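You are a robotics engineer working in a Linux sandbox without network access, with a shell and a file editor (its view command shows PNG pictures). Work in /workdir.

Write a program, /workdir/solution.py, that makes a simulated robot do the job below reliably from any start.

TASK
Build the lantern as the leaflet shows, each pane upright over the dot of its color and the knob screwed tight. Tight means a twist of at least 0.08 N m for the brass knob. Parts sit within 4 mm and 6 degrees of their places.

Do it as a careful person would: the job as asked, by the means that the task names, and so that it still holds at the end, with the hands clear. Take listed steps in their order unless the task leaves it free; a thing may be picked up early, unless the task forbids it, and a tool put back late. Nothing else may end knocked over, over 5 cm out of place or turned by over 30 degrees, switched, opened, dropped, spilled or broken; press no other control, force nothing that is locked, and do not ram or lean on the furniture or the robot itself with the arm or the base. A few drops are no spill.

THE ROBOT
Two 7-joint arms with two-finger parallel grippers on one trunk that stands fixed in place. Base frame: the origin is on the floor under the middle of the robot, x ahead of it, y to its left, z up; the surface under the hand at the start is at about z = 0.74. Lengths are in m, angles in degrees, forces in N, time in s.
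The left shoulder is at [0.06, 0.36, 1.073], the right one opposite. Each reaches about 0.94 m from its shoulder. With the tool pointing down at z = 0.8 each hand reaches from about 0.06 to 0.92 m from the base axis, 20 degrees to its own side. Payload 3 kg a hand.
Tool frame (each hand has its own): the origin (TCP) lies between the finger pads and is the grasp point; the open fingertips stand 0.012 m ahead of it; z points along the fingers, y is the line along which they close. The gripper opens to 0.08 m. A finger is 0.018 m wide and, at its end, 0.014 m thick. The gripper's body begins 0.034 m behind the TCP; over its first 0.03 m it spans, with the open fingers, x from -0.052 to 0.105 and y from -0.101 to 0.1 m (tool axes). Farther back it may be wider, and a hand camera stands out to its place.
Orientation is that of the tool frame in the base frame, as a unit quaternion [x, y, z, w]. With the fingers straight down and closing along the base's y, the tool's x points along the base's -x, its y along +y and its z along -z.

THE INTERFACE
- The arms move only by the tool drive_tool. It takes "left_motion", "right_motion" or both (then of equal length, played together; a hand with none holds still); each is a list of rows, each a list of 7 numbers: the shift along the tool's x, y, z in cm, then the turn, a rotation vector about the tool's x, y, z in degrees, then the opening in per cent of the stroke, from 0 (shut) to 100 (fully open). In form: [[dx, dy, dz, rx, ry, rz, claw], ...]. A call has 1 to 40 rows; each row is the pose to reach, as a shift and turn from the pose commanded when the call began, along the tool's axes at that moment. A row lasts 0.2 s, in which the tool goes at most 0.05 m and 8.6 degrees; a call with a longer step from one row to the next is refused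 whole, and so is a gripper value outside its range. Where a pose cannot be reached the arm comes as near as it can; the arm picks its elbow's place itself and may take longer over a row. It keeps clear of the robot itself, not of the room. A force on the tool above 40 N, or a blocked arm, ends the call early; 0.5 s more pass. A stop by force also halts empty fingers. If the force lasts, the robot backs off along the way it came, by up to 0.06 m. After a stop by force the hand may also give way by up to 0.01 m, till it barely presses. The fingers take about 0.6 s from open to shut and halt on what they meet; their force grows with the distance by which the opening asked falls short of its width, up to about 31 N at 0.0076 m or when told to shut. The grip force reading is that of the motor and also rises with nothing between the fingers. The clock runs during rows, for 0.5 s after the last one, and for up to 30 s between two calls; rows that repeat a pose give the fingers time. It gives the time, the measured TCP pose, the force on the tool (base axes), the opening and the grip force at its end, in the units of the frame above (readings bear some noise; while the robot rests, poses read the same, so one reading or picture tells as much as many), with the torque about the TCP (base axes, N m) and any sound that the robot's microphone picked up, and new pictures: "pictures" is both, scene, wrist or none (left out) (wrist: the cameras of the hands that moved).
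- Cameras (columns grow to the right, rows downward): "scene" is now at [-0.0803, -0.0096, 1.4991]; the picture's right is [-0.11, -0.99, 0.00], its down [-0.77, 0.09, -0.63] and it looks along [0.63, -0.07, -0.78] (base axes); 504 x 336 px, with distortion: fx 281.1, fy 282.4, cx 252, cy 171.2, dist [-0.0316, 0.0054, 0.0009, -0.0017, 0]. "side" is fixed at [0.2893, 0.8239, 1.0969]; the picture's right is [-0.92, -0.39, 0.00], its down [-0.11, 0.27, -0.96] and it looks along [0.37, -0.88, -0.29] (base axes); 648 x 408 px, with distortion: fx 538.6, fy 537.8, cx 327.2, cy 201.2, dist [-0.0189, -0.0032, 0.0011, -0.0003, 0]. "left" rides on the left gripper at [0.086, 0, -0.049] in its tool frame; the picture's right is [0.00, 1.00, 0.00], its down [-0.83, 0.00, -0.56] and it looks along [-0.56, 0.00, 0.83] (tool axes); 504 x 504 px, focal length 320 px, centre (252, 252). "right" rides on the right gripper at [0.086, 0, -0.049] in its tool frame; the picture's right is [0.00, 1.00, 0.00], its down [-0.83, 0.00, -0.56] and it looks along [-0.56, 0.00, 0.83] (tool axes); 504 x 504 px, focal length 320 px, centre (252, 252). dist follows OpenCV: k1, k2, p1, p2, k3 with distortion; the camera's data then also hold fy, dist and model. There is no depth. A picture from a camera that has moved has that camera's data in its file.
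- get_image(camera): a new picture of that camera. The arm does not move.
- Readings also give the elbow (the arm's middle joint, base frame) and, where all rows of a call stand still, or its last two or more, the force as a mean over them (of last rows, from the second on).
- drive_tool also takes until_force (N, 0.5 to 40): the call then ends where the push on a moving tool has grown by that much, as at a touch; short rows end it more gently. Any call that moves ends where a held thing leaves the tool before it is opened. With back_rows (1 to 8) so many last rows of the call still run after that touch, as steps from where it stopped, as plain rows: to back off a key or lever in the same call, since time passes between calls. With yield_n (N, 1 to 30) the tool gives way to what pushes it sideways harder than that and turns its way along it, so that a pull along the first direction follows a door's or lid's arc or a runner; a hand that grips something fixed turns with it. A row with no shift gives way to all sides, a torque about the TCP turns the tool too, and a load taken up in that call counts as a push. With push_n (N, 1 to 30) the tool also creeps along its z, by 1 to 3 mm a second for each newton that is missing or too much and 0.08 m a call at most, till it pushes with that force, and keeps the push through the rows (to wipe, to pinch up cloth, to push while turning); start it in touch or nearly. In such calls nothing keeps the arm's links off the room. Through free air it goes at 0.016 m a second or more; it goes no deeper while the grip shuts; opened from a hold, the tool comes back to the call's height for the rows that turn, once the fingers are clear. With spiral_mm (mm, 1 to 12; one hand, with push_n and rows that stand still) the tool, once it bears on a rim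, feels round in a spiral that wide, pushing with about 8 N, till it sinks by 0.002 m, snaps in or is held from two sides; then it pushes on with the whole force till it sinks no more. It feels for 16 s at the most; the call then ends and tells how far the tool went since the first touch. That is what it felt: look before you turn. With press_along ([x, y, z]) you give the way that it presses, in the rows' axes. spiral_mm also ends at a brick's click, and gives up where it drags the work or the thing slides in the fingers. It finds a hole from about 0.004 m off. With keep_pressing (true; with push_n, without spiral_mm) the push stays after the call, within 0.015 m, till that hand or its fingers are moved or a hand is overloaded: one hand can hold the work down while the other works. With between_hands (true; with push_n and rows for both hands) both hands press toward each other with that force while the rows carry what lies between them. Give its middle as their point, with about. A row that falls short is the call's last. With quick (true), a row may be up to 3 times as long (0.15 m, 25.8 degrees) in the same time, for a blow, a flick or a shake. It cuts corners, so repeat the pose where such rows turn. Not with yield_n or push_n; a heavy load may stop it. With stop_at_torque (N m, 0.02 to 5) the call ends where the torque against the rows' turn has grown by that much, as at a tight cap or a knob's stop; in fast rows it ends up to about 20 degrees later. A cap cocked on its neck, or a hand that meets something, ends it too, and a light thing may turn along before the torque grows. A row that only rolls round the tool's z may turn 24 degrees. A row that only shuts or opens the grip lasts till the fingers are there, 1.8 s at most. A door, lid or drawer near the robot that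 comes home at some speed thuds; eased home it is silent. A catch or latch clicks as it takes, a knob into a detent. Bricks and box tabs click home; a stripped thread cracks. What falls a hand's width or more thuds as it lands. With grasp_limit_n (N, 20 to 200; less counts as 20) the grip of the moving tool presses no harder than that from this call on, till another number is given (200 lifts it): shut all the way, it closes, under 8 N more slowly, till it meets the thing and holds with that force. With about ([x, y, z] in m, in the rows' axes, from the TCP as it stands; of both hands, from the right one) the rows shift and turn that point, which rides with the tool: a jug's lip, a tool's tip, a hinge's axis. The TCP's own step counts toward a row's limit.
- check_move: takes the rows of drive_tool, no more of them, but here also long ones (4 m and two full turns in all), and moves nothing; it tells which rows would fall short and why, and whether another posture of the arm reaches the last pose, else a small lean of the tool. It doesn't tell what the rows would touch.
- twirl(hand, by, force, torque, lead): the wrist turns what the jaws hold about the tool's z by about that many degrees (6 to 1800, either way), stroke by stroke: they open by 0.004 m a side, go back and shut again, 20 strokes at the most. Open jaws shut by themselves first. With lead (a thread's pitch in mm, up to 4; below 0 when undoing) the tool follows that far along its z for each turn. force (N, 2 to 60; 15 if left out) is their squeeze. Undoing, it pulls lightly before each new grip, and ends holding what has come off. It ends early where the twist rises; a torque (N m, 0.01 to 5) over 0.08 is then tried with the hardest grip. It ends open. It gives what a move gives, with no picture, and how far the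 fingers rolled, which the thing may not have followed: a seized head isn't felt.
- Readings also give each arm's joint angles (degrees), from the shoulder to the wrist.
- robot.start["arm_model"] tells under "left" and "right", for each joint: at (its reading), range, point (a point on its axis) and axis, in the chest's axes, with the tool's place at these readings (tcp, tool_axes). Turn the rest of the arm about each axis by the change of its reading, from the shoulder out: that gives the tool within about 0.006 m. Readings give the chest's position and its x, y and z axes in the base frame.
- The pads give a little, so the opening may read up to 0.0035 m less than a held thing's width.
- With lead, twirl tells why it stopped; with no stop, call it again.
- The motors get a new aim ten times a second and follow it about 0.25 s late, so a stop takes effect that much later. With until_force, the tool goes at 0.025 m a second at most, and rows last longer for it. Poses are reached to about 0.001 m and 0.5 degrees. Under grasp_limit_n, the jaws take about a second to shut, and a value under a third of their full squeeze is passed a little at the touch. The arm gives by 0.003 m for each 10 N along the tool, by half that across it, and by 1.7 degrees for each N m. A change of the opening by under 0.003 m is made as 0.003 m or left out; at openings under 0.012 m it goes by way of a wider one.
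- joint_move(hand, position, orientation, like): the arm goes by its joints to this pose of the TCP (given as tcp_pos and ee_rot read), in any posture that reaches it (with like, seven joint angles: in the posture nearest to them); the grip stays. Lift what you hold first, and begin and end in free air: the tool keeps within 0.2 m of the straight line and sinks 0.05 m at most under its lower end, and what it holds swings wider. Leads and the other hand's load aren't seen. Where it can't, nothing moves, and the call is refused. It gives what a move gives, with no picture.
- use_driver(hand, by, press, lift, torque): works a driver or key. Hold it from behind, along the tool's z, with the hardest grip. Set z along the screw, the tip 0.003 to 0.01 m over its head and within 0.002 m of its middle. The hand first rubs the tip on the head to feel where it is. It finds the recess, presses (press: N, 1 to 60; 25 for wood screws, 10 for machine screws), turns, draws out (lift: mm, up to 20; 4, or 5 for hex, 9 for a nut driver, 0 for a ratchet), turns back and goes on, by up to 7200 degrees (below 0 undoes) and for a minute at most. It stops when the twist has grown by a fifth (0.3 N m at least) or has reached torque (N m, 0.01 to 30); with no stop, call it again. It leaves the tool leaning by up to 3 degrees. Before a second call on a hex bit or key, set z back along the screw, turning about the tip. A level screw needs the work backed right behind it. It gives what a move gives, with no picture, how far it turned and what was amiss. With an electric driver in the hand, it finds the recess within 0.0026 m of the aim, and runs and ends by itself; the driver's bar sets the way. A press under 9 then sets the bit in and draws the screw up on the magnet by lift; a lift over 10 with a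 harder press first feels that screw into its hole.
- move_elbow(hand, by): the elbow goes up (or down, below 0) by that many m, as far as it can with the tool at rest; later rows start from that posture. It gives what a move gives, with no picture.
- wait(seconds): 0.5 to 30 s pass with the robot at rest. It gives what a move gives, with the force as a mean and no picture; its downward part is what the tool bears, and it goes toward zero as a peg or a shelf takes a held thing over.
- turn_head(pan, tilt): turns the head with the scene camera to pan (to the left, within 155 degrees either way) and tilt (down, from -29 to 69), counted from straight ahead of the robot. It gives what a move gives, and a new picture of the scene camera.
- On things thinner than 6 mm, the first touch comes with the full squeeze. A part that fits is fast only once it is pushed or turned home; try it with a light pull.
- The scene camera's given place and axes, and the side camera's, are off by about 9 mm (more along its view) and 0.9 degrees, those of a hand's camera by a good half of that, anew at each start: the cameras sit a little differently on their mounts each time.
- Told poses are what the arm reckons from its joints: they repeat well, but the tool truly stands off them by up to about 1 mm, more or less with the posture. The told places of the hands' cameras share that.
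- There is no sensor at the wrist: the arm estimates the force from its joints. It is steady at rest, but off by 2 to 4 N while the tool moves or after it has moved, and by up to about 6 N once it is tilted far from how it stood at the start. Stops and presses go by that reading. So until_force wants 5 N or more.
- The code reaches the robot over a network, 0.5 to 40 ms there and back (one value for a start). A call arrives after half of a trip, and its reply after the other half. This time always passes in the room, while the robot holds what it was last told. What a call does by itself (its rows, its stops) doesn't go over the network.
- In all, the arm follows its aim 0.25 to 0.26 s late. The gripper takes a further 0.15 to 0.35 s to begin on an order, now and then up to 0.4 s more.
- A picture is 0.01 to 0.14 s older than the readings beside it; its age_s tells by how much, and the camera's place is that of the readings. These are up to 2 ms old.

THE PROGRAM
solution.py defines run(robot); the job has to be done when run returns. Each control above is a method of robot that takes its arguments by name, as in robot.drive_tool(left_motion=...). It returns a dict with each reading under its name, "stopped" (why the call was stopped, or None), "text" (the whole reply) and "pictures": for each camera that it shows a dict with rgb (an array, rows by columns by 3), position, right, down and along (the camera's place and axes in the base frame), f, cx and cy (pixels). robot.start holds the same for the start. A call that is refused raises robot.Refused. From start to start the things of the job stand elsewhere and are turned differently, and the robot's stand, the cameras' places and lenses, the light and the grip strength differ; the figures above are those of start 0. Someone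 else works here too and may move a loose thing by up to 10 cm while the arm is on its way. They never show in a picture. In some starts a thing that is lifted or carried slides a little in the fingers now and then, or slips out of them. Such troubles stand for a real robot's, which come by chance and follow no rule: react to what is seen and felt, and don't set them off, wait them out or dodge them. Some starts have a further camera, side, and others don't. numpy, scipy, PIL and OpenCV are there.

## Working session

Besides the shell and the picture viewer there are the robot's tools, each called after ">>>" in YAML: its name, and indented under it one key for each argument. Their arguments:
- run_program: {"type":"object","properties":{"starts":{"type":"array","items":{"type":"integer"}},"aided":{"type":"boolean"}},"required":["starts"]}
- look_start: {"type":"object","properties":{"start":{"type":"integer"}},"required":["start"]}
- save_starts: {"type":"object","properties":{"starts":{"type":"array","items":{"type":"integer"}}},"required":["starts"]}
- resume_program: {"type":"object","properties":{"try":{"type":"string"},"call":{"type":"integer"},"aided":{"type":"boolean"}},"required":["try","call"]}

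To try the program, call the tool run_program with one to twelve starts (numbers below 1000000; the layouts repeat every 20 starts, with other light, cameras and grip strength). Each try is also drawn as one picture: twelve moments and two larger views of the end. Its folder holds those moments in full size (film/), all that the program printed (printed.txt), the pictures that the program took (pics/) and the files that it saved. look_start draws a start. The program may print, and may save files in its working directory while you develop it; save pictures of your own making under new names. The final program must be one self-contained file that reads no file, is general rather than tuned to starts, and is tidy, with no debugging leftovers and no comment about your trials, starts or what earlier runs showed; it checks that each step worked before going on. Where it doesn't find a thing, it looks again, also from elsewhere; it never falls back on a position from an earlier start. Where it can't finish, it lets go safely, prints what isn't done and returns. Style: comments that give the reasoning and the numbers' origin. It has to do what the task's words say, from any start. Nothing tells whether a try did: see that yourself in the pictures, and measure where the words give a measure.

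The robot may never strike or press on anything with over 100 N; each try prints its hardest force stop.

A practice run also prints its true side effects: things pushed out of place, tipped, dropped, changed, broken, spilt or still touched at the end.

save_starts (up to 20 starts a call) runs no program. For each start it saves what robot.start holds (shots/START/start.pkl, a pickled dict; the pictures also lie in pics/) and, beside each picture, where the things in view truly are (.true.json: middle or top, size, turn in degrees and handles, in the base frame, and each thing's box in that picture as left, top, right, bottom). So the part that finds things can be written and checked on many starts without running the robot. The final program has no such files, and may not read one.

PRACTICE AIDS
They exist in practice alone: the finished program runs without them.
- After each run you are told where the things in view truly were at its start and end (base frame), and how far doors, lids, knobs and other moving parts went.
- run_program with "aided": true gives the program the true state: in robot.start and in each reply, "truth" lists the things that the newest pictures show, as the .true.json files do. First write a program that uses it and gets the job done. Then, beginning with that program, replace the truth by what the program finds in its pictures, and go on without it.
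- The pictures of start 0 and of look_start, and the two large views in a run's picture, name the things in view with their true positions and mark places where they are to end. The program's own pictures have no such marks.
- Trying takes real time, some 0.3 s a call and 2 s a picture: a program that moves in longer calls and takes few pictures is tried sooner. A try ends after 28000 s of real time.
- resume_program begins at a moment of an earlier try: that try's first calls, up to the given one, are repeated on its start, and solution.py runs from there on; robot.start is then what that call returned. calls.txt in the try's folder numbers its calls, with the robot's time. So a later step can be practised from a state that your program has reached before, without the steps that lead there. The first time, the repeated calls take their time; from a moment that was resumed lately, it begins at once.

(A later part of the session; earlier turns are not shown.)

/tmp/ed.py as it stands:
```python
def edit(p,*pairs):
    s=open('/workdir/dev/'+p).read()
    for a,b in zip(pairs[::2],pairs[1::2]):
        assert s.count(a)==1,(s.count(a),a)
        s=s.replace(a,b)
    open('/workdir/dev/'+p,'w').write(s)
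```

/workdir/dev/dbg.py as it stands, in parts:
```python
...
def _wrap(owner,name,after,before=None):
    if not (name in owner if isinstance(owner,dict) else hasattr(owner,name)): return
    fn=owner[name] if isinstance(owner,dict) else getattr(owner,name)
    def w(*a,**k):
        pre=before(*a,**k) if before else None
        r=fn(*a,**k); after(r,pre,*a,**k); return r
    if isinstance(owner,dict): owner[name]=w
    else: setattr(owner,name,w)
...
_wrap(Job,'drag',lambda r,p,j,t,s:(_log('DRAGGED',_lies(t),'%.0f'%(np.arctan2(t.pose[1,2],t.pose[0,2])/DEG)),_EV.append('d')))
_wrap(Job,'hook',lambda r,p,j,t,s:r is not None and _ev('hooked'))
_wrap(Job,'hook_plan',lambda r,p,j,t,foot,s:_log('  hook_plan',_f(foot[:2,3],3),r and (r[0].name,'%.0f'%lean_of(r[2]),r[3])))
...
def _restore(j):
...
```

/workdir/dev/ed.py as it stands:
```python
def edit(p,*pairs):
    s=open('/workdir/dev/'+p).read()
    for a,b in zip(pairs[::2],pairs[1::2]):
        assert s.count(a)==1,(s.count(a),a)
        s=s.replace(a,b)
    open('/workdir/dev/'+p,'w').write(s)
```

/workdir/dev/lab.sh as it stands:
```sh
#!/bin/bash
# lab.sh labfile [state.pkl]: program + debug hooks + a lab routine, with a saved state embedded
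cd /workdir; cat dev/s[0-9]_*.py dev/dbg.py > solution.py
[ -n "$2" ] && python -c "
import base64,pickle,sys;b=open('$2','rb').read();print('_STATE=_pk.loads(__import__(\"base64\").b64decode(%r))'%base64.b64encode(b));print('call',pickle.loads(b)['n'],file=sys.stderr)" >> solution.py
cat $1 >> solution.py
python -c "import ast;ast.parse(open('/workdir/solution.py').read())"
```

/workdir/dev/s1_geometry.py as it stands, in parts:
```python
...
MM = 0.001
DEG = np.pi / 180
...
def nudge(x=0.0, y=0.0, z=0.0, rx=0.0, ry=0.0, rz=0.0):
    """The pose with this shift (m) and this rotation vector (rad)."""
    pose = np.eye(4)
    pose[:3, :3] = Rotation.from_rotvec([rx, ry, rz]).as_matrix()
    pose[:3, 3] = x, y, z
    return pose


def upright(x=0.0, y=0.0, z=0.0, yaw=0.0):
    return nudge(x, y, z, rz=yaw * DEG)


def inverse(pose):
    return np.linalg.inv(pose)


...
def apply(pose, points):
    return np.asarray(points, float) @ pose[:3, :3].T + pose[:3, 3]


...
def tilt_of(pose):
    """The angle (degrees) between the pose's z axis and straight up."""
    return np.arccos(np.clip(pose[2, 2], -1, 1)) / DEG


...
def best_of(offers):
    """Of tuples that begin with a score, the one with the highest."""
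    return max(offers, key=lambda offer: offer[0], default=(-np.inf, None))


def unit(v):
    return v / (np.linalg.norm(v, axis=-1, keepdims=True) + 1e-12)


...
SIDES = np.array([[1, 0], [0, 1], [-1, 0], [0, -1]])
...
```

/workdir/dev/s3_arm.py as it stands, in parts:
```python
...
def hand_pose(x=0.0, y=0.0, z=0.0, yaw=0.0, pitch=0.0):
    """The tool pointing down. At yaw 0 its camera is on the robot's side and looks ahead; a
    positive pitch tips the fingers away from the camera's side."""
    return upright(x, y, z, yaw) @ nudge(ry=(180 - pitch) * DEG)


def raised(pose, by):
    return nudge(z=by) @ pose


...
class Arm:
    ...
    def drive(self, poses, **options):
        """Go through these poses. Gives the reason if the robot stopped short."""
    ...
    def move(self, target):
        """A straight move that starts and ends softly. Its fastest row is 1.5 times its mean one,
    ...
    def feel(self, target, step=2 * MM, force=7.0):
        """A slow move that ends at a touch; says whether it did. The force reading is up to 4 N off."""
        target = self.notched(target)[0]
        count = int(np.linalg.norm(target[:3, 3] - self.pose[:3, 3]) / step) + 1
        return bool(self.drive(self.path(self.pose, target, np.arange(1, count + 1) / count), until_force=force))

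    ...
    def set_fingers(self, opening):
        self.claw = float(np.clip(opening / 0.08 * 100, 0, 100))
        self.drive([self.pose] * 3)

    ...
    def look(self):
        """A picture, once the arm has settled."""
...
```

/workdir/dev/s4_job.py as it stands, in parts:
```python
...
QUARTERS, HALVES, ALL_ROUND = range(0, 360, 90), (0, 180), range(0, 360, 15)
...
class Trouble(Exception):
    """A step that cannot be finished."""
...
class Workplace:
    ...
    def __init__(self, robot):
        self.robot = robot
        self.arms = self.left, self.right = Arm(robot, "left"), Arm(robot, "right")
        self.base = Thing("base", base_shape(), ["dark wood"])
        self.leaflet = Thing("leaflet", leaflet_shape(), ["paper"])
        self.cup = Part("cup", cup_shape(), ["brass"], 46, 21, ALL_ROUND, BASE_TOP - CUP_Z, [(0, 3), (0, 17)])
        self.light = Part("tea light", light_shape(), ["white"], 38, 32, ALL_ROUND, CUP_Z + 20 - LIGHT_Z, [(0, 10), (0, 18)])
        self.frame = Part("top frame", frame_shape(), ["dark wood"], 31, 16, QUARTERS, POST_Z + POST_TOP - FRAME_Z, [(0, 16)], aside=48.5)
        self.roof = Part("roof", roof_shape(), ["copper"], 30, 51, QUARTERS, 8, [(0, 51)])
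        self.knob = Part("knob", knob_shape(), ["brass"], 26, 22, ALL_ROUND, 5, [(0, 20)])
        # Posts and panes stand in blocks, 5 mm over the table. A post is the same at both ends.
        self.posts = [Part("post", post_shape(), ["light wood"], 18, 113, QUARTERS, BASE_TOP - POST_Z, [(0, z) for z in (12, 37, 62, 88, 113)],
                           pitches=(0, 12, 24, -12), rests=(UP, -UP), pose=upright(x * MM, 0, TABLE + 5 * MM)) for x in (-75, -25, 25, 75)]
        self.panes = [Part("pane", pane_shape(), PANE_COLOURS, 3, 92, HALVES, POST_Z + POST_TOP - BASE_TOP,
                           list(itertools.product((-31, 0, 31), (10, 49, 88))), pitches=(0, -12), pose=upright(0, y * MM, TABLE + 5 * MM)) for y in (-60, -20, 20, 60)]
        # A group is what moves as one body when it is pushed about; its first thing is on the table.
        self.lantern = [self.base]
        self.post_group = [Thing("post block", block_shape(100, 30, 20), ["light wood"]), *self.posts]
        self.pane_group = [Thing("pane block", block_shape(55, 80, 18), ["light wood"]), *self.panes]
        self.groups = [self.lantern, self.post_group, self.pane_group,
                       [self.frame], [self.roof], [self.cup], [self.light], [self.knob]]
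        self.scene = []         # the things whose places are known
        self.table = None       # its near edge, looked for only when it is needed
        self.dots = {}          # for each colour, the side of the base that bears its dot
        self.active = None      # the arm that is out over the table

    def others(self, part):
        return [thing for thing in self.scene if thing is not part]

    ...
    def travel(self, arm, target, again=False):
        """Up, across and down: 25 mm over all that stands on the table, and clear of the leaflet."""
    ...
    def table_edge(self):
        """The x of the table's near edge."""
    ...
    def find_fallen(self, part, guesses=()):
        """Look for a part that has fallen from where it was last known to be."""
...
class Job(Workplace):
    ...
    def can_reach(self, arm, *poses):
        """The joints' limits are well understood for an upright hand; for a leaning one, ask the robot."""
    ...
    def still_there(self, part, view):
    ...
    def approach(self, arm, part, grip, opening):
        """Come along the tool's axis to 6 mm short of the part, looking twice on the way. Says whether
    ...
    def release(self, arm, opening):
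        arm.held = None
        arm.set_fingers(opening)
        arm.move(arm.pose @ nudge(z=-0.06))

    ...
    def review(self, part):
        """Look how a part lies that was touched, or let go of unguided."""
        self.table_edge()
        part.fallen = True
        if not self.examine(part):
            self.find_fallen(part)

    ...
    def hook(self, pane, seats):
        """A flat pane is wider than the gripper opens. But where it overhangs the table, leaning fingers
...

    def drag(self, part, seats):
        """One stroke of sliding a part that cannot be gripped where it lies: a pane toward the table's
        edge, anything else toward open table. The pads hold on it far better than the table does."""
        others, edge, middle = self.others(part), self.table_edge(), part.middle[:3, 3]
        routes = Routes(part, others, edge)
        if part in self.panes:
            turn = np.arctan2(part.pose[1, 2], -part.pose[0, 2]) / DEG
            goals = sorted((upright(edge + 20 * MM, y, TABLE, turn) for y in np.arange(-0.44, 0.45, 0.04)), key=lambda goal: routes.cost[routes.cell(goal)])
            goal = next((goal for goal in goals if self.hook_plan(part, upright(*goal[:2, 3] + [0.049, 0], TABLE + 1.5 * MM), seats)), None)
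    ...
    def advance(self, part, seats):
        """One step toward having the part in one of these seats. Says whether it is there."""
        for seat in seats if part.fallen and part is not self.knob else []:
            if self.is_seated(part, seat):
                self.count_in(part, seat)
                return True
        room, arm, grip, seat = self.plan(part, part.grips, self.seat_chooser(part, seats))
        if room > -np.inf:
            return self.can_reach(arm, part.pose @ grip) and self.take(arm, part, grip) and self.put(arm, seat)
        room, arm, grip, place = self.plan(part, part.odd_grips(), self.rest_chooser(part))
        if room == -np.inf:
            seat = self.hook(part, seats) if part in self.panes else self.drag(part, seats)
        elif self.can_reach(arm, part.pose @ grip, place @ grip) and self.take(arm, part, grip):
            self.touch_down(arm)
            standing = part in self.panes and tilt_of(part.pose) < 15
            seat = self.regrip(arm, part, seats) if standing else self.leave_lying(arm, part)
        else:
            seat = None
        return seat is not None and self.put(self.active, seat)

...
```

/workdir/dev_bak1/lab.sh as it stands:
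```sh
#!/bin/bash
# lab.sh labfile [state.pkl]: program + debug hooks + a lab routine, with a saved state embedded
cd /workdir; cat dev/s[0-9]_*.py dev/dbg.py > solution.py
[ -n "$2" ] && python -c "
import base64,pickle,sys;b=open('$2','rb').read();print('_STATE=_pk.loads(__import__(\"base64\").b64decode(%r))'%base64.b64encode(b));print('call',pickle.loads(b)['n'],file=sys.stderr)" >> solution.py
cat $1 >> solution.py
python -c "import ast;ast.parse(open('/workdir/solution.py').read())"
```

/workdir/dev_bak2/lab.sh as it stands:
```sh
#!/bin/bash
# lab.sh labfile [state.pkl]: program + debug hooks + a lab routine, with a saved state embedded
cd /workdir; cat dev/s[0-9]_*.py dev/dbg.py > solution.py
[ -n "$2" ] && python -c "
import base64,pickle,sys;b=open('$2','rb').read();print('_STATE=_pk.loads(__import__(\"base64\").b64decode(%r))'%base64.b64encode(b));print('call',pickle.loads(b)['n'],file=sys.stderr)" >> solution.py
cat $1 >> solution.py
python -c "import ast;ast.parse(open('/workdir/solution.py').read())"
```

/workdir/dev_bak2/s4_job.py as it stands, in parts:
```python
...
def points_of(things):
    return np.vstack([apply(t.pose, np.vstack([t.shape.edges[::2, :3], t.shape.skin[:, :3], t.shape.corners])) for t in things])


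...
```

```bash
cd /workdir && grep -n -B3 -A3 "passed its limit" runs/047_start18/log.txt | grep -v "    fit" | cut -c1-260; sed -n '/FOUND roof/,$p' runs/047_start18/log.txt | grep "DRAGGED" | cut -c1-90 | head -8; grep "feel" runs/047_start18/log.txt | sed -n '/ #8[0-9] /,/#127/p' | cut -c1-170 | head -30; python dev/see.py 047_start18 6 300 154:roof 155:roof 156:roof 159:roof 160:roof 161:roof 76:red 77:red 78:red 93:red 94:red 95:red
```

```text
705-1687.3 #188   right feel stopped in row 20 (right hand): touch err [-0.8 -0.7 -49.4][-0.00 -0.00 -0.00] F [2.0, 0.6, 2.2] w 0.0 
706:1688.0 #188   right feel stopped in row 1 (right hand): the force on the tool passed its limit at 40 N (the readings are from after the stop) err [2.3 0.3 -1.9][0.00 0.00 0.00] F [1.1, 0.3, 0.9] w 0.0 
707-1712.5 #191   locate_fallen 0.83 roof at [0.629 -0.441 0.765] tilt 130
708-1712.5 #191  review roof at [0.629 -0.441 0.765] tilt 130
709-1712.5 #191 DRAGGED roof at [0.629 -0.441 0.765] tilt 130 -150
--
777-2164.7 #233   right feel stopped in row 20 (right hand): touch err [-1.9 0.1 -49.5][-0.32 -0.22 0.03] F [1.0, 0.1, 1.3] w 0.0 
778:2165.3 #233   right feel stopped in row 1 (right hand): the force on the tool passed its limit at 40 N (the readings are from after the stop) err [2.5 0.7 -2.9][0.00 -0.00 -0.00] F [0.3, -1.1, 1.5] w 0.0 
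779-2190.0 #236   locate_fallen 0.78 roof at [0.628 -0.441 0.765] tilt 130
780-2190.0 #236  review roof at [0.628 -0.441 0.765] tilt 130
781-2190.0 #236 DRAGGED roof at [0.628 -0.441 0.765] tilt 130 -150
--
918-3151.5 #321   fingers 0.0 0.0 31.5
921:3166.3 #323   right feel stopped in row 17 (right hand): the force on the tool passed its limit at 40 N (the readings are from after the stop) err [0.7 -0.1 -50.3][0.25 -0.43 -0.00] F [0.3, 1.0, 1.1] w 0.0 
922-3173.3 #323   right feel  err [-0.6 -0.2 -1.3][0.00 -0.00 0.00] F [-0.3, 1.7, 3.0] w 0.0 
923-3197.9 #326   locate_fallen 0.84 roof at [0.629 -0.440 0.765] tilt 130
924-3197.9 #326  review roof at [0.629 -0.440 0.765] tilt 130
1399.9 #161 DRAGGED roof at [0.608 -0.461 0.765] tilt 130 -151
1453.3 #166 DRAGGED roof at [0.629 -0.442 0.765] tilt 130 -151
1506.4 #171 DRAGGED roof at [0.629 -0.442 0.766] tilt 130 -151
1559.4 #176 DRAGGED roof at [0.628 -0.441 0.765] tilt 130 -151
1612.4 #181 DRAGGED roof at [0.629 -0.441 0.765] tilt 130 -150
1665.5 #186 DRAGGED roof at [0.629 -0.441 0.765] tilt 130 -150
1712.5 #191 DRAGGED roof at [0.629 -0.441 0.765] tilt 130 -150
1766.0 #196 DRAGGED roof at [0.629 -0.441 0.765] tilt 130 -150
 564.2 #80   right feel stopped in row 13 (right hand): touch err [0.2 -0.3 -7.5][0.00 -0.00 0.00] F [0.5, 0.3, 0.6] w 0.0 
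 571.3 #80   right feel  err [-0.6 -0.5 -2.1][0.06 -0.22 -0.00] F [2.8, -0.3, 3.9] w 0.0 
 627.3 #85   right feel stopped in row 4 (right hand): touch err [0.2 0.4 -9.6][-0.00 -0.00 0.00] F [0.0, 0.9, 2.7] w 0.0 
 634.3 #85   right feel  err [-0.4 -0.3 0.4][-0.00 -0.00 0.00] F [1.9, 0.6, -1.3] w 0.0 
 743.7 #97   right feel stopped in row 20 (right hand): touch err [-0.4 -0.5 -10.3][-0.00 -0.00 -0.00] F [1.0, 0.6, 1.6] w 0.0 
 750.7 #97   right feel  err [0.8 0.9 0.2][-0.00 -0.00 -0.00] F [2.3, 0.2, 0.2] w 0.0 
 803.2 #102   right feel stopped in row 19 (right hand): touch err [-0.8 -0.5 -10.2][0.11 -0.20 -0.00] F [-0.2, 0.6, 2.4] w 0.0 
 810.2 #102   right feel  err [0.0 0.2 0.7][-0.11 0.20 0.00] F [1.5, 0.4, -1.0] w 0.0 
 866.4 #107   right feel stopped in row 12 (right hand): touch err [-0.2 -0.3 -7.3][0.19 -0.17 0.11] F [1.4, 0.2, -1.5] w 0.0465 
 873.4 #107   right feel  err [-0.8 0.4 -1.7][0.01 -0.11 -0.00] F [3.2, -1.3, 5.3] w 0.0465 
 931.1 #112   left feel stopped in row 11 (left hand): touch err [0.1 0.4 -8.5][-0.09 -0.07 0.00] F [0.7, 0.3, 1.6] w 0.046 
 938.1 #112   left feel  err [0.1 0.6 -1.9][-0.25 -0.05 -0.16] F [2.4, 0.9, 4.0] w 0.046 
1002.0 #117   left feel stopped in row 13 (left hand): touch err [0.1 0.7 -8.1][-0.43 -0.19 -0.09] F [0.8, -0.5, 0.4] w 0.046 
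1009.1 #117   left feel  err [0.7 0.2 -1.9][0.23 -0.11 -0.07] F [0.7, -0.2, 3.4] w 0.046 
1071.5 #122   left feel stopped in row 9 (left hand): touch err [-0.4 -0.2 -9.0][-0.16 0.02 -0.00] F [-0.4, -0.3, 2.6] w 0.046 
1078.5 #122   left feel  err [0.7 0.8 -1.8][-0.04 -0.31 0.02] F [1.7, -0.6, 4.4] w 0.046 
1139.2 #126   left feel  err [-0.5 0.2 0.2][0.00 -0.00 0.00] F [0.6, 0.3, 0.9] w 0.038 
1151.2 #126   left feel  err [0.5 -0.0 -0.0][-0.08 0.08 -0.00] F [0.8, -0.1, -1.0] w 0.003 
1179.5 #133   left feel  err [0.1 -0.3 0.5][0.00 0.00 -0.00] F [-0.4, -1.8, 0.3] w 0.003 red pane z 125.7
1185.5 #133   left feel  err [-0.1 -0.1 -0.3][0.00 0.00 -0.00] F [0.2, -0.9, 0.5] w 0.003 red pane z 27.0
1188.5 #133   left feel stopped in row 12 (left hand): touch err [-0.4 0.9 -7.9][0.10 0.40 -0.09] F [0.0, 0.1, 1.8] w 0.003 red pane z 23.9
1211.3 #136   right feel  err [-0.3 0.1 0.3][-0.00 -0.00 -0.00] F [1.4, 0.0, 0.3] w 0.0193 
1227.4 #139   right feel  err [-0.1 -0.4 -0.3][0.00 -0.00 0.00] F [-0.1, 0.1, 0.6] w 0.003 green pane z 126.6
1233.4 #139   right feel  err [0.1 0.5 0.1][0.00 0.00 -0.00] F [-0.3, 0.6, 0.6] w 0.003 green pane z 26.5
1235.8 #139   right feel stopped in row 9 (right hand): touch err [-0.5 -0.5 -8.8][0.00 -0.00 0.00] F [0.0, 0.5, 0.5] w 0.003 green pane z 24.3
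1257.5 #142   left feel  err [-0.3 0.2 -0.7][-0.35 -0.41 0.00] F [-0.3, 0.0, 0.3] w 0.0469 
1276.0 #146   left feel  err [0.1 -0.1 0.3][0.00 0.00 -0.00] F [0.4, -0.8, 0.0] w 0.0306 top frame z 126.5
1278.8 #146   left feel stopped in row 11 (left hand): touch err [-0.5 0.9 -7.3][-0.14 0.49 0.00] F [0.1, -1.6, 2.2] w 0.0306 top frame z 122.9
1299.6 #149   right feel  err [-0.2 0.3 -0.4][0.02 -0.11 0.11] F [1.0, -0.7, 0.5] w 0.046 
1368.0 #158   right feel stopped in row 20 (right hand): touch err [0.2 0.4 -47.3][-0.00 -0.00 -0.00] F [0.7, -0.9, 1.1] w 0.0 
```

View /tmp/a.png

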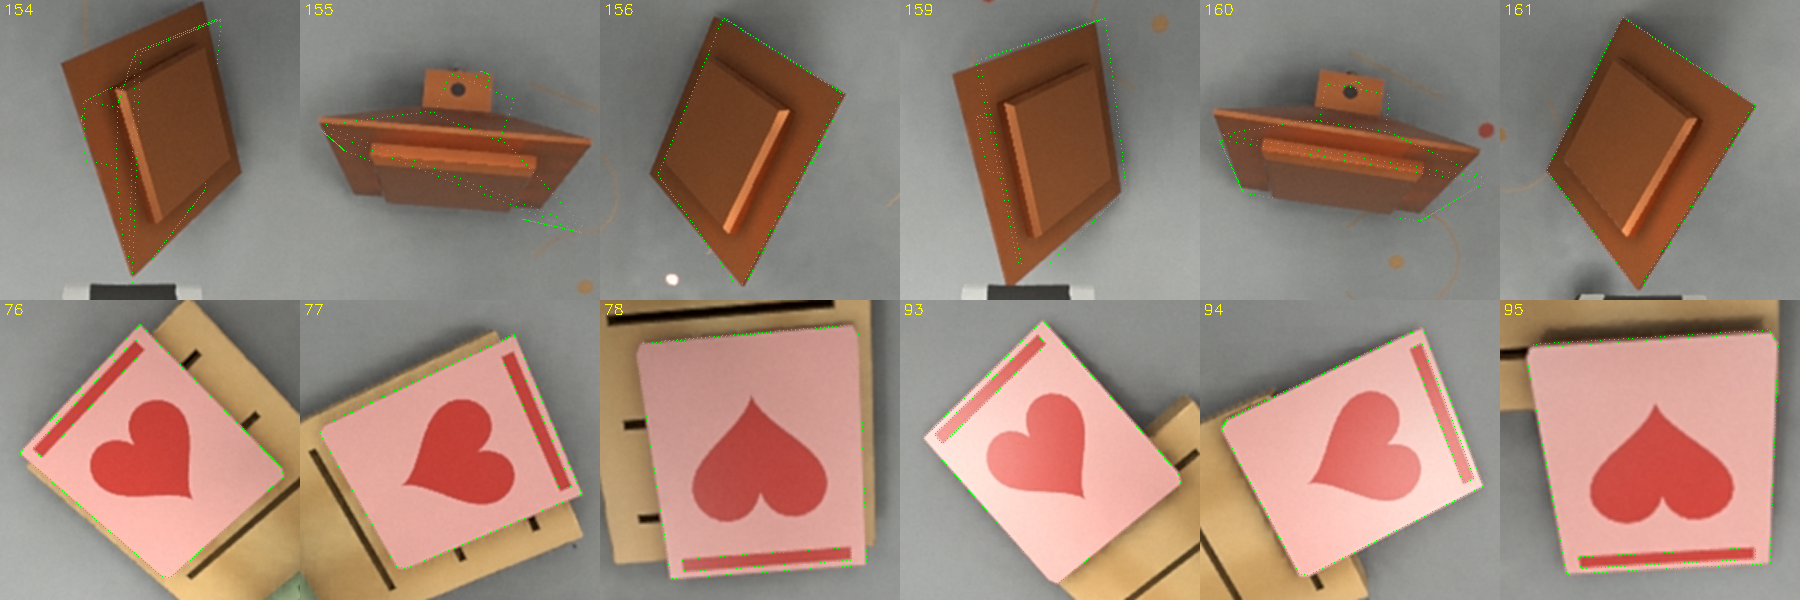

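```bash
cd /workdir/dev && python - <<'E'
from ed import edit
edit('s4_job.py',
'''QUARTERS, 8, [(0, 51)])''','''QUARTERS, 8, [(0, 51), (12, 47)])''',
'''    def drag(self, part, seats):''','''    def tip_back(self, roof):
        """An overturned roof lies on one eave and on its chimney. Swung up by the opposite eave, it
        passes its balance at 100 degrees and settles on its spigot."""
        low, *_, high = sorted(apply(roof.pose, np.c_[SIDES * 50, np.full(4, 9)] * MM), key=lambda eave: eave[2])
        hinge = upright(*low, np.arctan2(*(high - low)[1::-1]) / DEG)
        angles = np.linspace(np.arcsin(unit(high - low)[2]) - 3 * DEG, 106 * DEG, 20)
        points, offers = points_of(self.others(roof)), []
        for arm, yaw in itertools.product(self.arms, HALVES):
            # The eave is 0.1 m from the hinge, and the fingers' side 9 mm from the TCP.
            arc = [hinge @ hand_pose(0.1 * np.cos(angle) + 10 * MM, 0, 0.1 * np.sin(angle), yaw) for angle in angles]
            offers.append((min(self.room(arm, pose, 0, points, 0.95) for pose in arc[::6]), arm, arc))
        room, arm, arc = best_of(offers)
        if room == -np.inf or apply(hinge, [-0.06, 0, 0])[0] < self.table_edge() + 0.03:
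            raise Trouble("the roof lies upside down, and there is no room to turn it over")
        arm.set_fingers(0)
        self.travel(arm, raised(arc[0], 0.03))
        if self.still_there(roof, arm.look()) and not arm.feel(arc[0], 4 * MM):
            arm.drive(arc, until_force=10)
        arm.move(raised(arm.pose, 0.05))
        self.find_fallen(roof)

    def drag(self, part, seats):''',
'''            seat = self.hook(part, seats) if part in self.panes else self.drag(part, seats)
''','''            overturned = part is self.roof and tilt_of(part.pose) > 100
            seat = self.hook(part, seats) if part in self.panes else self.tip_back(part) if overturned else self.drag(part, seats)
''')
edit('dbg.py',"_wrap(Job,'hook',","_wrap(Job,'tip_back',lambda r,p,j,t:_EV.append('tipped'))\n_wrap(Job,'hook',")
E
cat > l3.py <<'E'
def _LAB(robot):
    j=Job(robot); _restore(j); j.roof.cores=j.roof.cores[:1]
    cen=lambda z,t:[upright(z=z*MM,yaw=y) for y in t]
    j.review(j.roof)
    for k in range(3):
        j.tip_back(j.roof)
        if tilt_of(j.roof.pose)<90: break
E
./lab.sh dev/l3.py runs/047_start18/state_f156.pkl
```

```text
call 872
```

>>> resume_program:
  try: "047_start18"
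  call: 872

```text
start 18: the program ran to its end; ended at 1593 s after 136 calls; force stops 0; side effects: none; picture: runs/048_start18/film.png
truly, at the start (base frame, m): lantern base middle [0.702, -0.013, 0.752], turned 86.0 degrees; brass cup middle [0.464, 0.009, 0.75], turned -117.0 degrees; battery tea light middle [0.637, -0.407, 0.763], turned -90.0 degrees; grooved post middle [0.742, 0.256, 0.807], turned -105.0 degrees; grooved post middle [0.729, 0.208, 0.807], turned 165.0 degrees; grooved post middle [0.716, 0.159, 0.807], turned -105.0 degrees; grooved post middle [0.703, 0.111, 0.807], turned 165.0 degrees; red heart pane middle [0.684, -0.19, 0.794], turned -95.0 degrees; yellow star pane middle [0.604, -0.183, 0.794], turned -95.0 degrees; green fir pane middle [0.723, -0.193, 0.794], turned -95.0 degrees; blue flower pane middle [0.644, -0.186, 0.794], turned -95.0 degrees; top frame middle [0.553, 0.228, 0.749], turned 25.0 degrees; copper roof middle [0.57, -0.515, 0.771], turned 20.0 degrees; brass knob middle [0.534, -0.357, 0.755], turned -121.0 degrees; pane block middle [0.664, -0.188, 0.749], turned -95.0 degrees; post block middle [0.723, 0.184, 0.75], turned -105.0 degrees
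truly, at the end (base frame, m): lantern base middle [0.702, -0.013, 0.752], turned 86.0 degrees; brass cup middle [0.702, -0.013, 0.768], turned -136.0 degrees; battery tea light middle [0.703, -0.013, 0.785], turned -49.0 degrees; grooved post middle [0.66, 0.036, 0.809], turned -94.0 degrees; grooved post middle [0.751, 0.029, 0.809], turned 176.0 degrees; grooved post middle [0.653, -0.056, 0.809], turned -4.0 degrees; grooved post middle [0.745, -0.063, 0.809], turned 86.0 degrees; red heart pane middle [0.748, -0.016, 0.813], turned -94.0 degrees; yellow star pane middle [0.706, 0.033, 0.813], turned 176.0 degrees; green fir pane middle [0.657, -0.009, 0.813], turned -94.0 degrees; blue flower pane middle [0.699, -0.059, 0.813], turned 176.0 degrees; top frame middle [0.702, -0.013, 0.872], turned -4.0 degrees; copper roof middle [0.656, -0.479, 0.765], turned -62.0 degrees; brass knob middle [0.534, -0.357, 0.755], turned -121.0 degrees; pane block middle [0.664, -0.188, 0.749], turned -95.0 degrees
#10 FOUND roof at [0.626 -0.495 0.765] tilt 130; tipped; #18 FOUND roof at [0.642 -0.487 0.765] tilt 130; tipped; #26 FOUND roof at [0.657 -0.478 0.765] tilt 130; tipped
```

```bash
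cd /workdir/dev && python - <<'E'
s=open('s4_job.py').read()
a=s.index('    def tip_back('); b=s.index('    def drag(')
new='''    def tip_back(self, roof):
        """An overturned roof lies on one eave and on its chimney. Pinched at the opposite eave and swung
        up, it passes its balance at about 100 degrees and settles on its spigot."""
        low, *_, high = sorted(apply(roof.pose, np.c_[SIDES * 50, np.full(4, 9)] * MM), key=lambda eave: eave[2])
        hinge = upright(*low, np.arctan2(*(high - low)[1::-1]) / DEG)
        angles = np.linspace(np.arcsin(unit(high - low)[2]), 108 * DEG, 20)
        points, offers = points_of(self.others(roof)), []
        for arm, yaw in itertools.product(self.arms, (90, -90)):
            # The eave is 0.1 m from the hinge; the fingers halve its wedge of 36 degrees.
            arc = [hinge @ nudge(ry=-angle) @ nudge(0.1, ry=72 * DEG) @ hand_pose(yaw=yaw) for angle in angles]
            offers.append((min(self.room(arm, pose, 0.03, points, 0.95) for pose in arc[::19]), arm, arc))
        room, arm, arc = best_of(offers)
        if room == -np.inf or apply(hinge, [-0.06, 0, 0])[0] < self.table_edge() + 0.03:
            raise Trouble("the roof lies upside down, and there is no room to turn it over")
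        if self.can_reach(arm, arc[0], arc[-1]) and self.approach(arm, roof, inverse(roof.pose) @ arc[0], 0.03):
            if not arm.feel(arc[0], 4 * MM):
                arm.set_fingers(0)
                arm.drive(arc, until_force=15)
            self.release(arm, 0.06)
            self.find_fallen(roof)

'''
open('s4_job.py','w').write(s[:a]+new+s[b:])
E
./lab.sh dev/l3.py runs/047_start18/state_f156.pkl
```

```text
call 872
```

>>> resume_program:
  try: "047_start18"
  call: 872

```text
start 18: the program ran to its end; ended at 1593 s after 160 calls; force stops 1, the hardest at 40 N; side effects: none; picture: runs/049_start18/film.png
truly, at the start (base frame, m): lantern base middle [0.702, -0.013, 0.752], turned 86.0 degrees; brass cup middle [0.464, 0.009, 0.75], turned -117.0 degrees; battery tea light middle [0.637, -0.407, 0.763], turned -90.0 degrees; grooved post middle [0.742, 0.256, 0.807], turned -105.0 degrees; grooved post middle [0.729, 0.208, 0.807], turned 165.0 degrees; grooved post middle [0.716, 0.159, 0.807], turned -105.0 degrees; grooved post middle [0.703, 0.111, 0.807], turned 165.0 degrees; red heart pane middle [0.684, -0.19, 0.794], turned -95.0 degrees; yellow star pane middle [0.604, -0.183, 0.794], turned -95.0 degrees; green fir pane middle [0.723, -0.193, 0.794], turned -95.0 degrees; blue flower pane middle [0.644, -0.186, 0.794], turned -95.0 degrees; top frame middle [0.553, 0.228, 0.749], turned 25.0 degrees; copper roof middle [0.57, -0.515, 0.771], turned 20.0 degrees; brass knob middle [0.534, -0.357, 0.755], turned -121.0 degrees; pane block middle [0.664, -0.188, 0.749], turned -95.0 degrees; post block middle [0.723, 0.184, 0.75], turned -105.0 degrees
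truly, at the end (base frame, m): lantern base middle [0.702, -0.013, 0.752], turned 86.0 degrees; grooved post middle [0.66, 0.036, 0.809], turned -94.0 degrees; grooved post middle [0.751, 0.029, 0.809], turned 176.0 degrees; grooved post middle [0.653, -0.056, 0.809], turned -4.0 degrees; red heart pane middle [0.748, -0.016, 0.813], turned -94.0 degrees; yellow star pane middle [0.706, 0.033, 0.813], turned 176.0 degrees; green fir pane middle [0.657, -0.009, 0.813], turned -94.0 degrees; blue flower pane middle [0.699, -0.059, 0.813], turned 176.0 degrees; top frame middle [0.702, -0.013, 0.872], turned -4.0 degrees; copper roof middle [0.673, -0.47, 0.765], turned -63.0 degrees; brass knob middle [0.534, -0.357, 0.755], turned -121.0 degrees; pane block middle [0.664, -0.188, 0.749], turned -95.0 degrees
#11 FOUND roof at [0.635 -0.490 0.766] tilt 130; tipped; #20 FOUND roof at [0.654 -0.479 0.765] tilt 130; tipped; #29 FOUND roof at [0.674 -0.470 0.765] tilt 130; tipped
```

```bash
cd /workdir; ls; ls dev; wc -l dev/s*.py; cp -r dev dev_bak3; cat runs/049_start18/log.txt | tail -60
```

```text
dev
dev_bak1
dev_bak2
pics
runs
shots
solution.py
start0
summ.py
build.sh
dbg.py
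e1.py
e2.py
e3.py
e4.py
e5.py
e6.py
ed.py
exlib.py
fall.py
film.py
ik.py
l1.py
l2.py
l3.py
lab.sh
lablib.py
meas.py
mont.py
raw.py
refine.py
s1_geometry.py
s2_vision.py
s3_arm.py
s4_job.py
see.py
showrec.py
tools.py
   315 dev/s1_geometry.py
   481 dev/s2_vision.py
   243 dev/s3_arm.py
   824 dev/s4_job.py
    39 dev/see.py
    15 dev/showrec.py
  1917 total
1374.0 #2   locate_fallen 0.81 roof at [0.613 -0.501 0.765] tilt 130
1374.0 #2  review roof at [0.613 -0.501 0.765] tilt 130
1386.3 #3     fit roof 1 0.82 [-0.1 -0.2 -0.1][0.37 0.39 0.18]
1388.5 #4     fit roof 1 0.85 [0.1 0.2 0.2][0.06 0.12 0.03]
1391.0 #4   right feel  err [0.5 -0.1 -0.6][0.04 -0.06 0.04] F [-0.2, -0.5, 1.5] w 0.0299 
1392.5 #4   fingers 0 0.0067 44.4
1394.3 #4   right feel stopped in row 7 (right hand): the force on the tool passed its limit at 40 N (the readings are from after the stop) err [0.5 58.0 50.1][46.63 0.18 0.33] F [-2.0, -0.2, 0.8] w 0.0 
1419.2 #8   locate_fallen 0.78 roof at [0.636 -0.490 0.765] tilt 129
1447.0 #11   locate_fallen 0.81 roof at [0.635 -0.490 0.766] tilt 130
1447.0 #11 EVENT FOUND roof at [0.635 -0.490 0.766] tilt 130
1447.0 #11 state f11 call 936
1459.3 #12     fit roof 1 0.84 [0.0 0.1 -0.2][0.72 -0.37 0.06]
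1461.5 #13     fit roof 1 0.80 [-0.1 0.0 0.0][0.02 -0.09 0.08]
1464.0 #13   right feel  err [0.4 0.3 0.7][0.33 0.12 -0.04] F [-1.5, -0.4, 0.8] w 0.0294 
1465.5 #13   fingers 0 0.008 44.3
1467.1 #13   right feel stopped in row 6 (right hand): the held thing left the tool err [-0.3 62.8 51.1][47.31 -0.18 -0.02] F [-0.4, 0.0, 0.7] w 0.0 
1492.0 #17   locate_fallen 0.76 roof at [0.654 -0.479 0.765] tilt 129
1519.9 #20   locate_fallen 0.83 roof at [0.654 -0.479 0.765] tilt 130
1519.9 #20 EVENT FOUND roof at [0.654 -0.479 0.765] tilt 130
1519.9 #20 state f20 call 984
1532.0 #21     fit roof 1 0.81 [0.0 -0.1 -0.2][0.44 -0.19 0.04]
1534.2 #22     fit roof 1 0.86 [-0.0 0.1 0.3][0.11 -0.18 0.17]
1536.7 #22   right feel  err [0.2 -0.4 -0.6][0.09 -0.16 0.09] F [-0.7, -1.0, 1.3] w 0.0294 
1538.2 #22   fingers 0 0.0071 44.3
1539.9 #22   right feel stopped in row 6 (right hand): the held thing left the tool err [-0.4 59.9 50.1][46.41 0.03 0.31] F [-1.2, -0.5, 1.4] w 0.0 
1564.8 #26   locate_fallen 0.77 roof at [0.674 -0.470 0.765] tilt 129
1593.0 #29   locate_fallen 0.80 roof at [0.674 -0.470 0.765] tilt 130
1593.0 #29 EVENT FOUND roof at [0.674 -0.470 0.765] tilt 130
1593.0 #29 state f29 call 1032
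```

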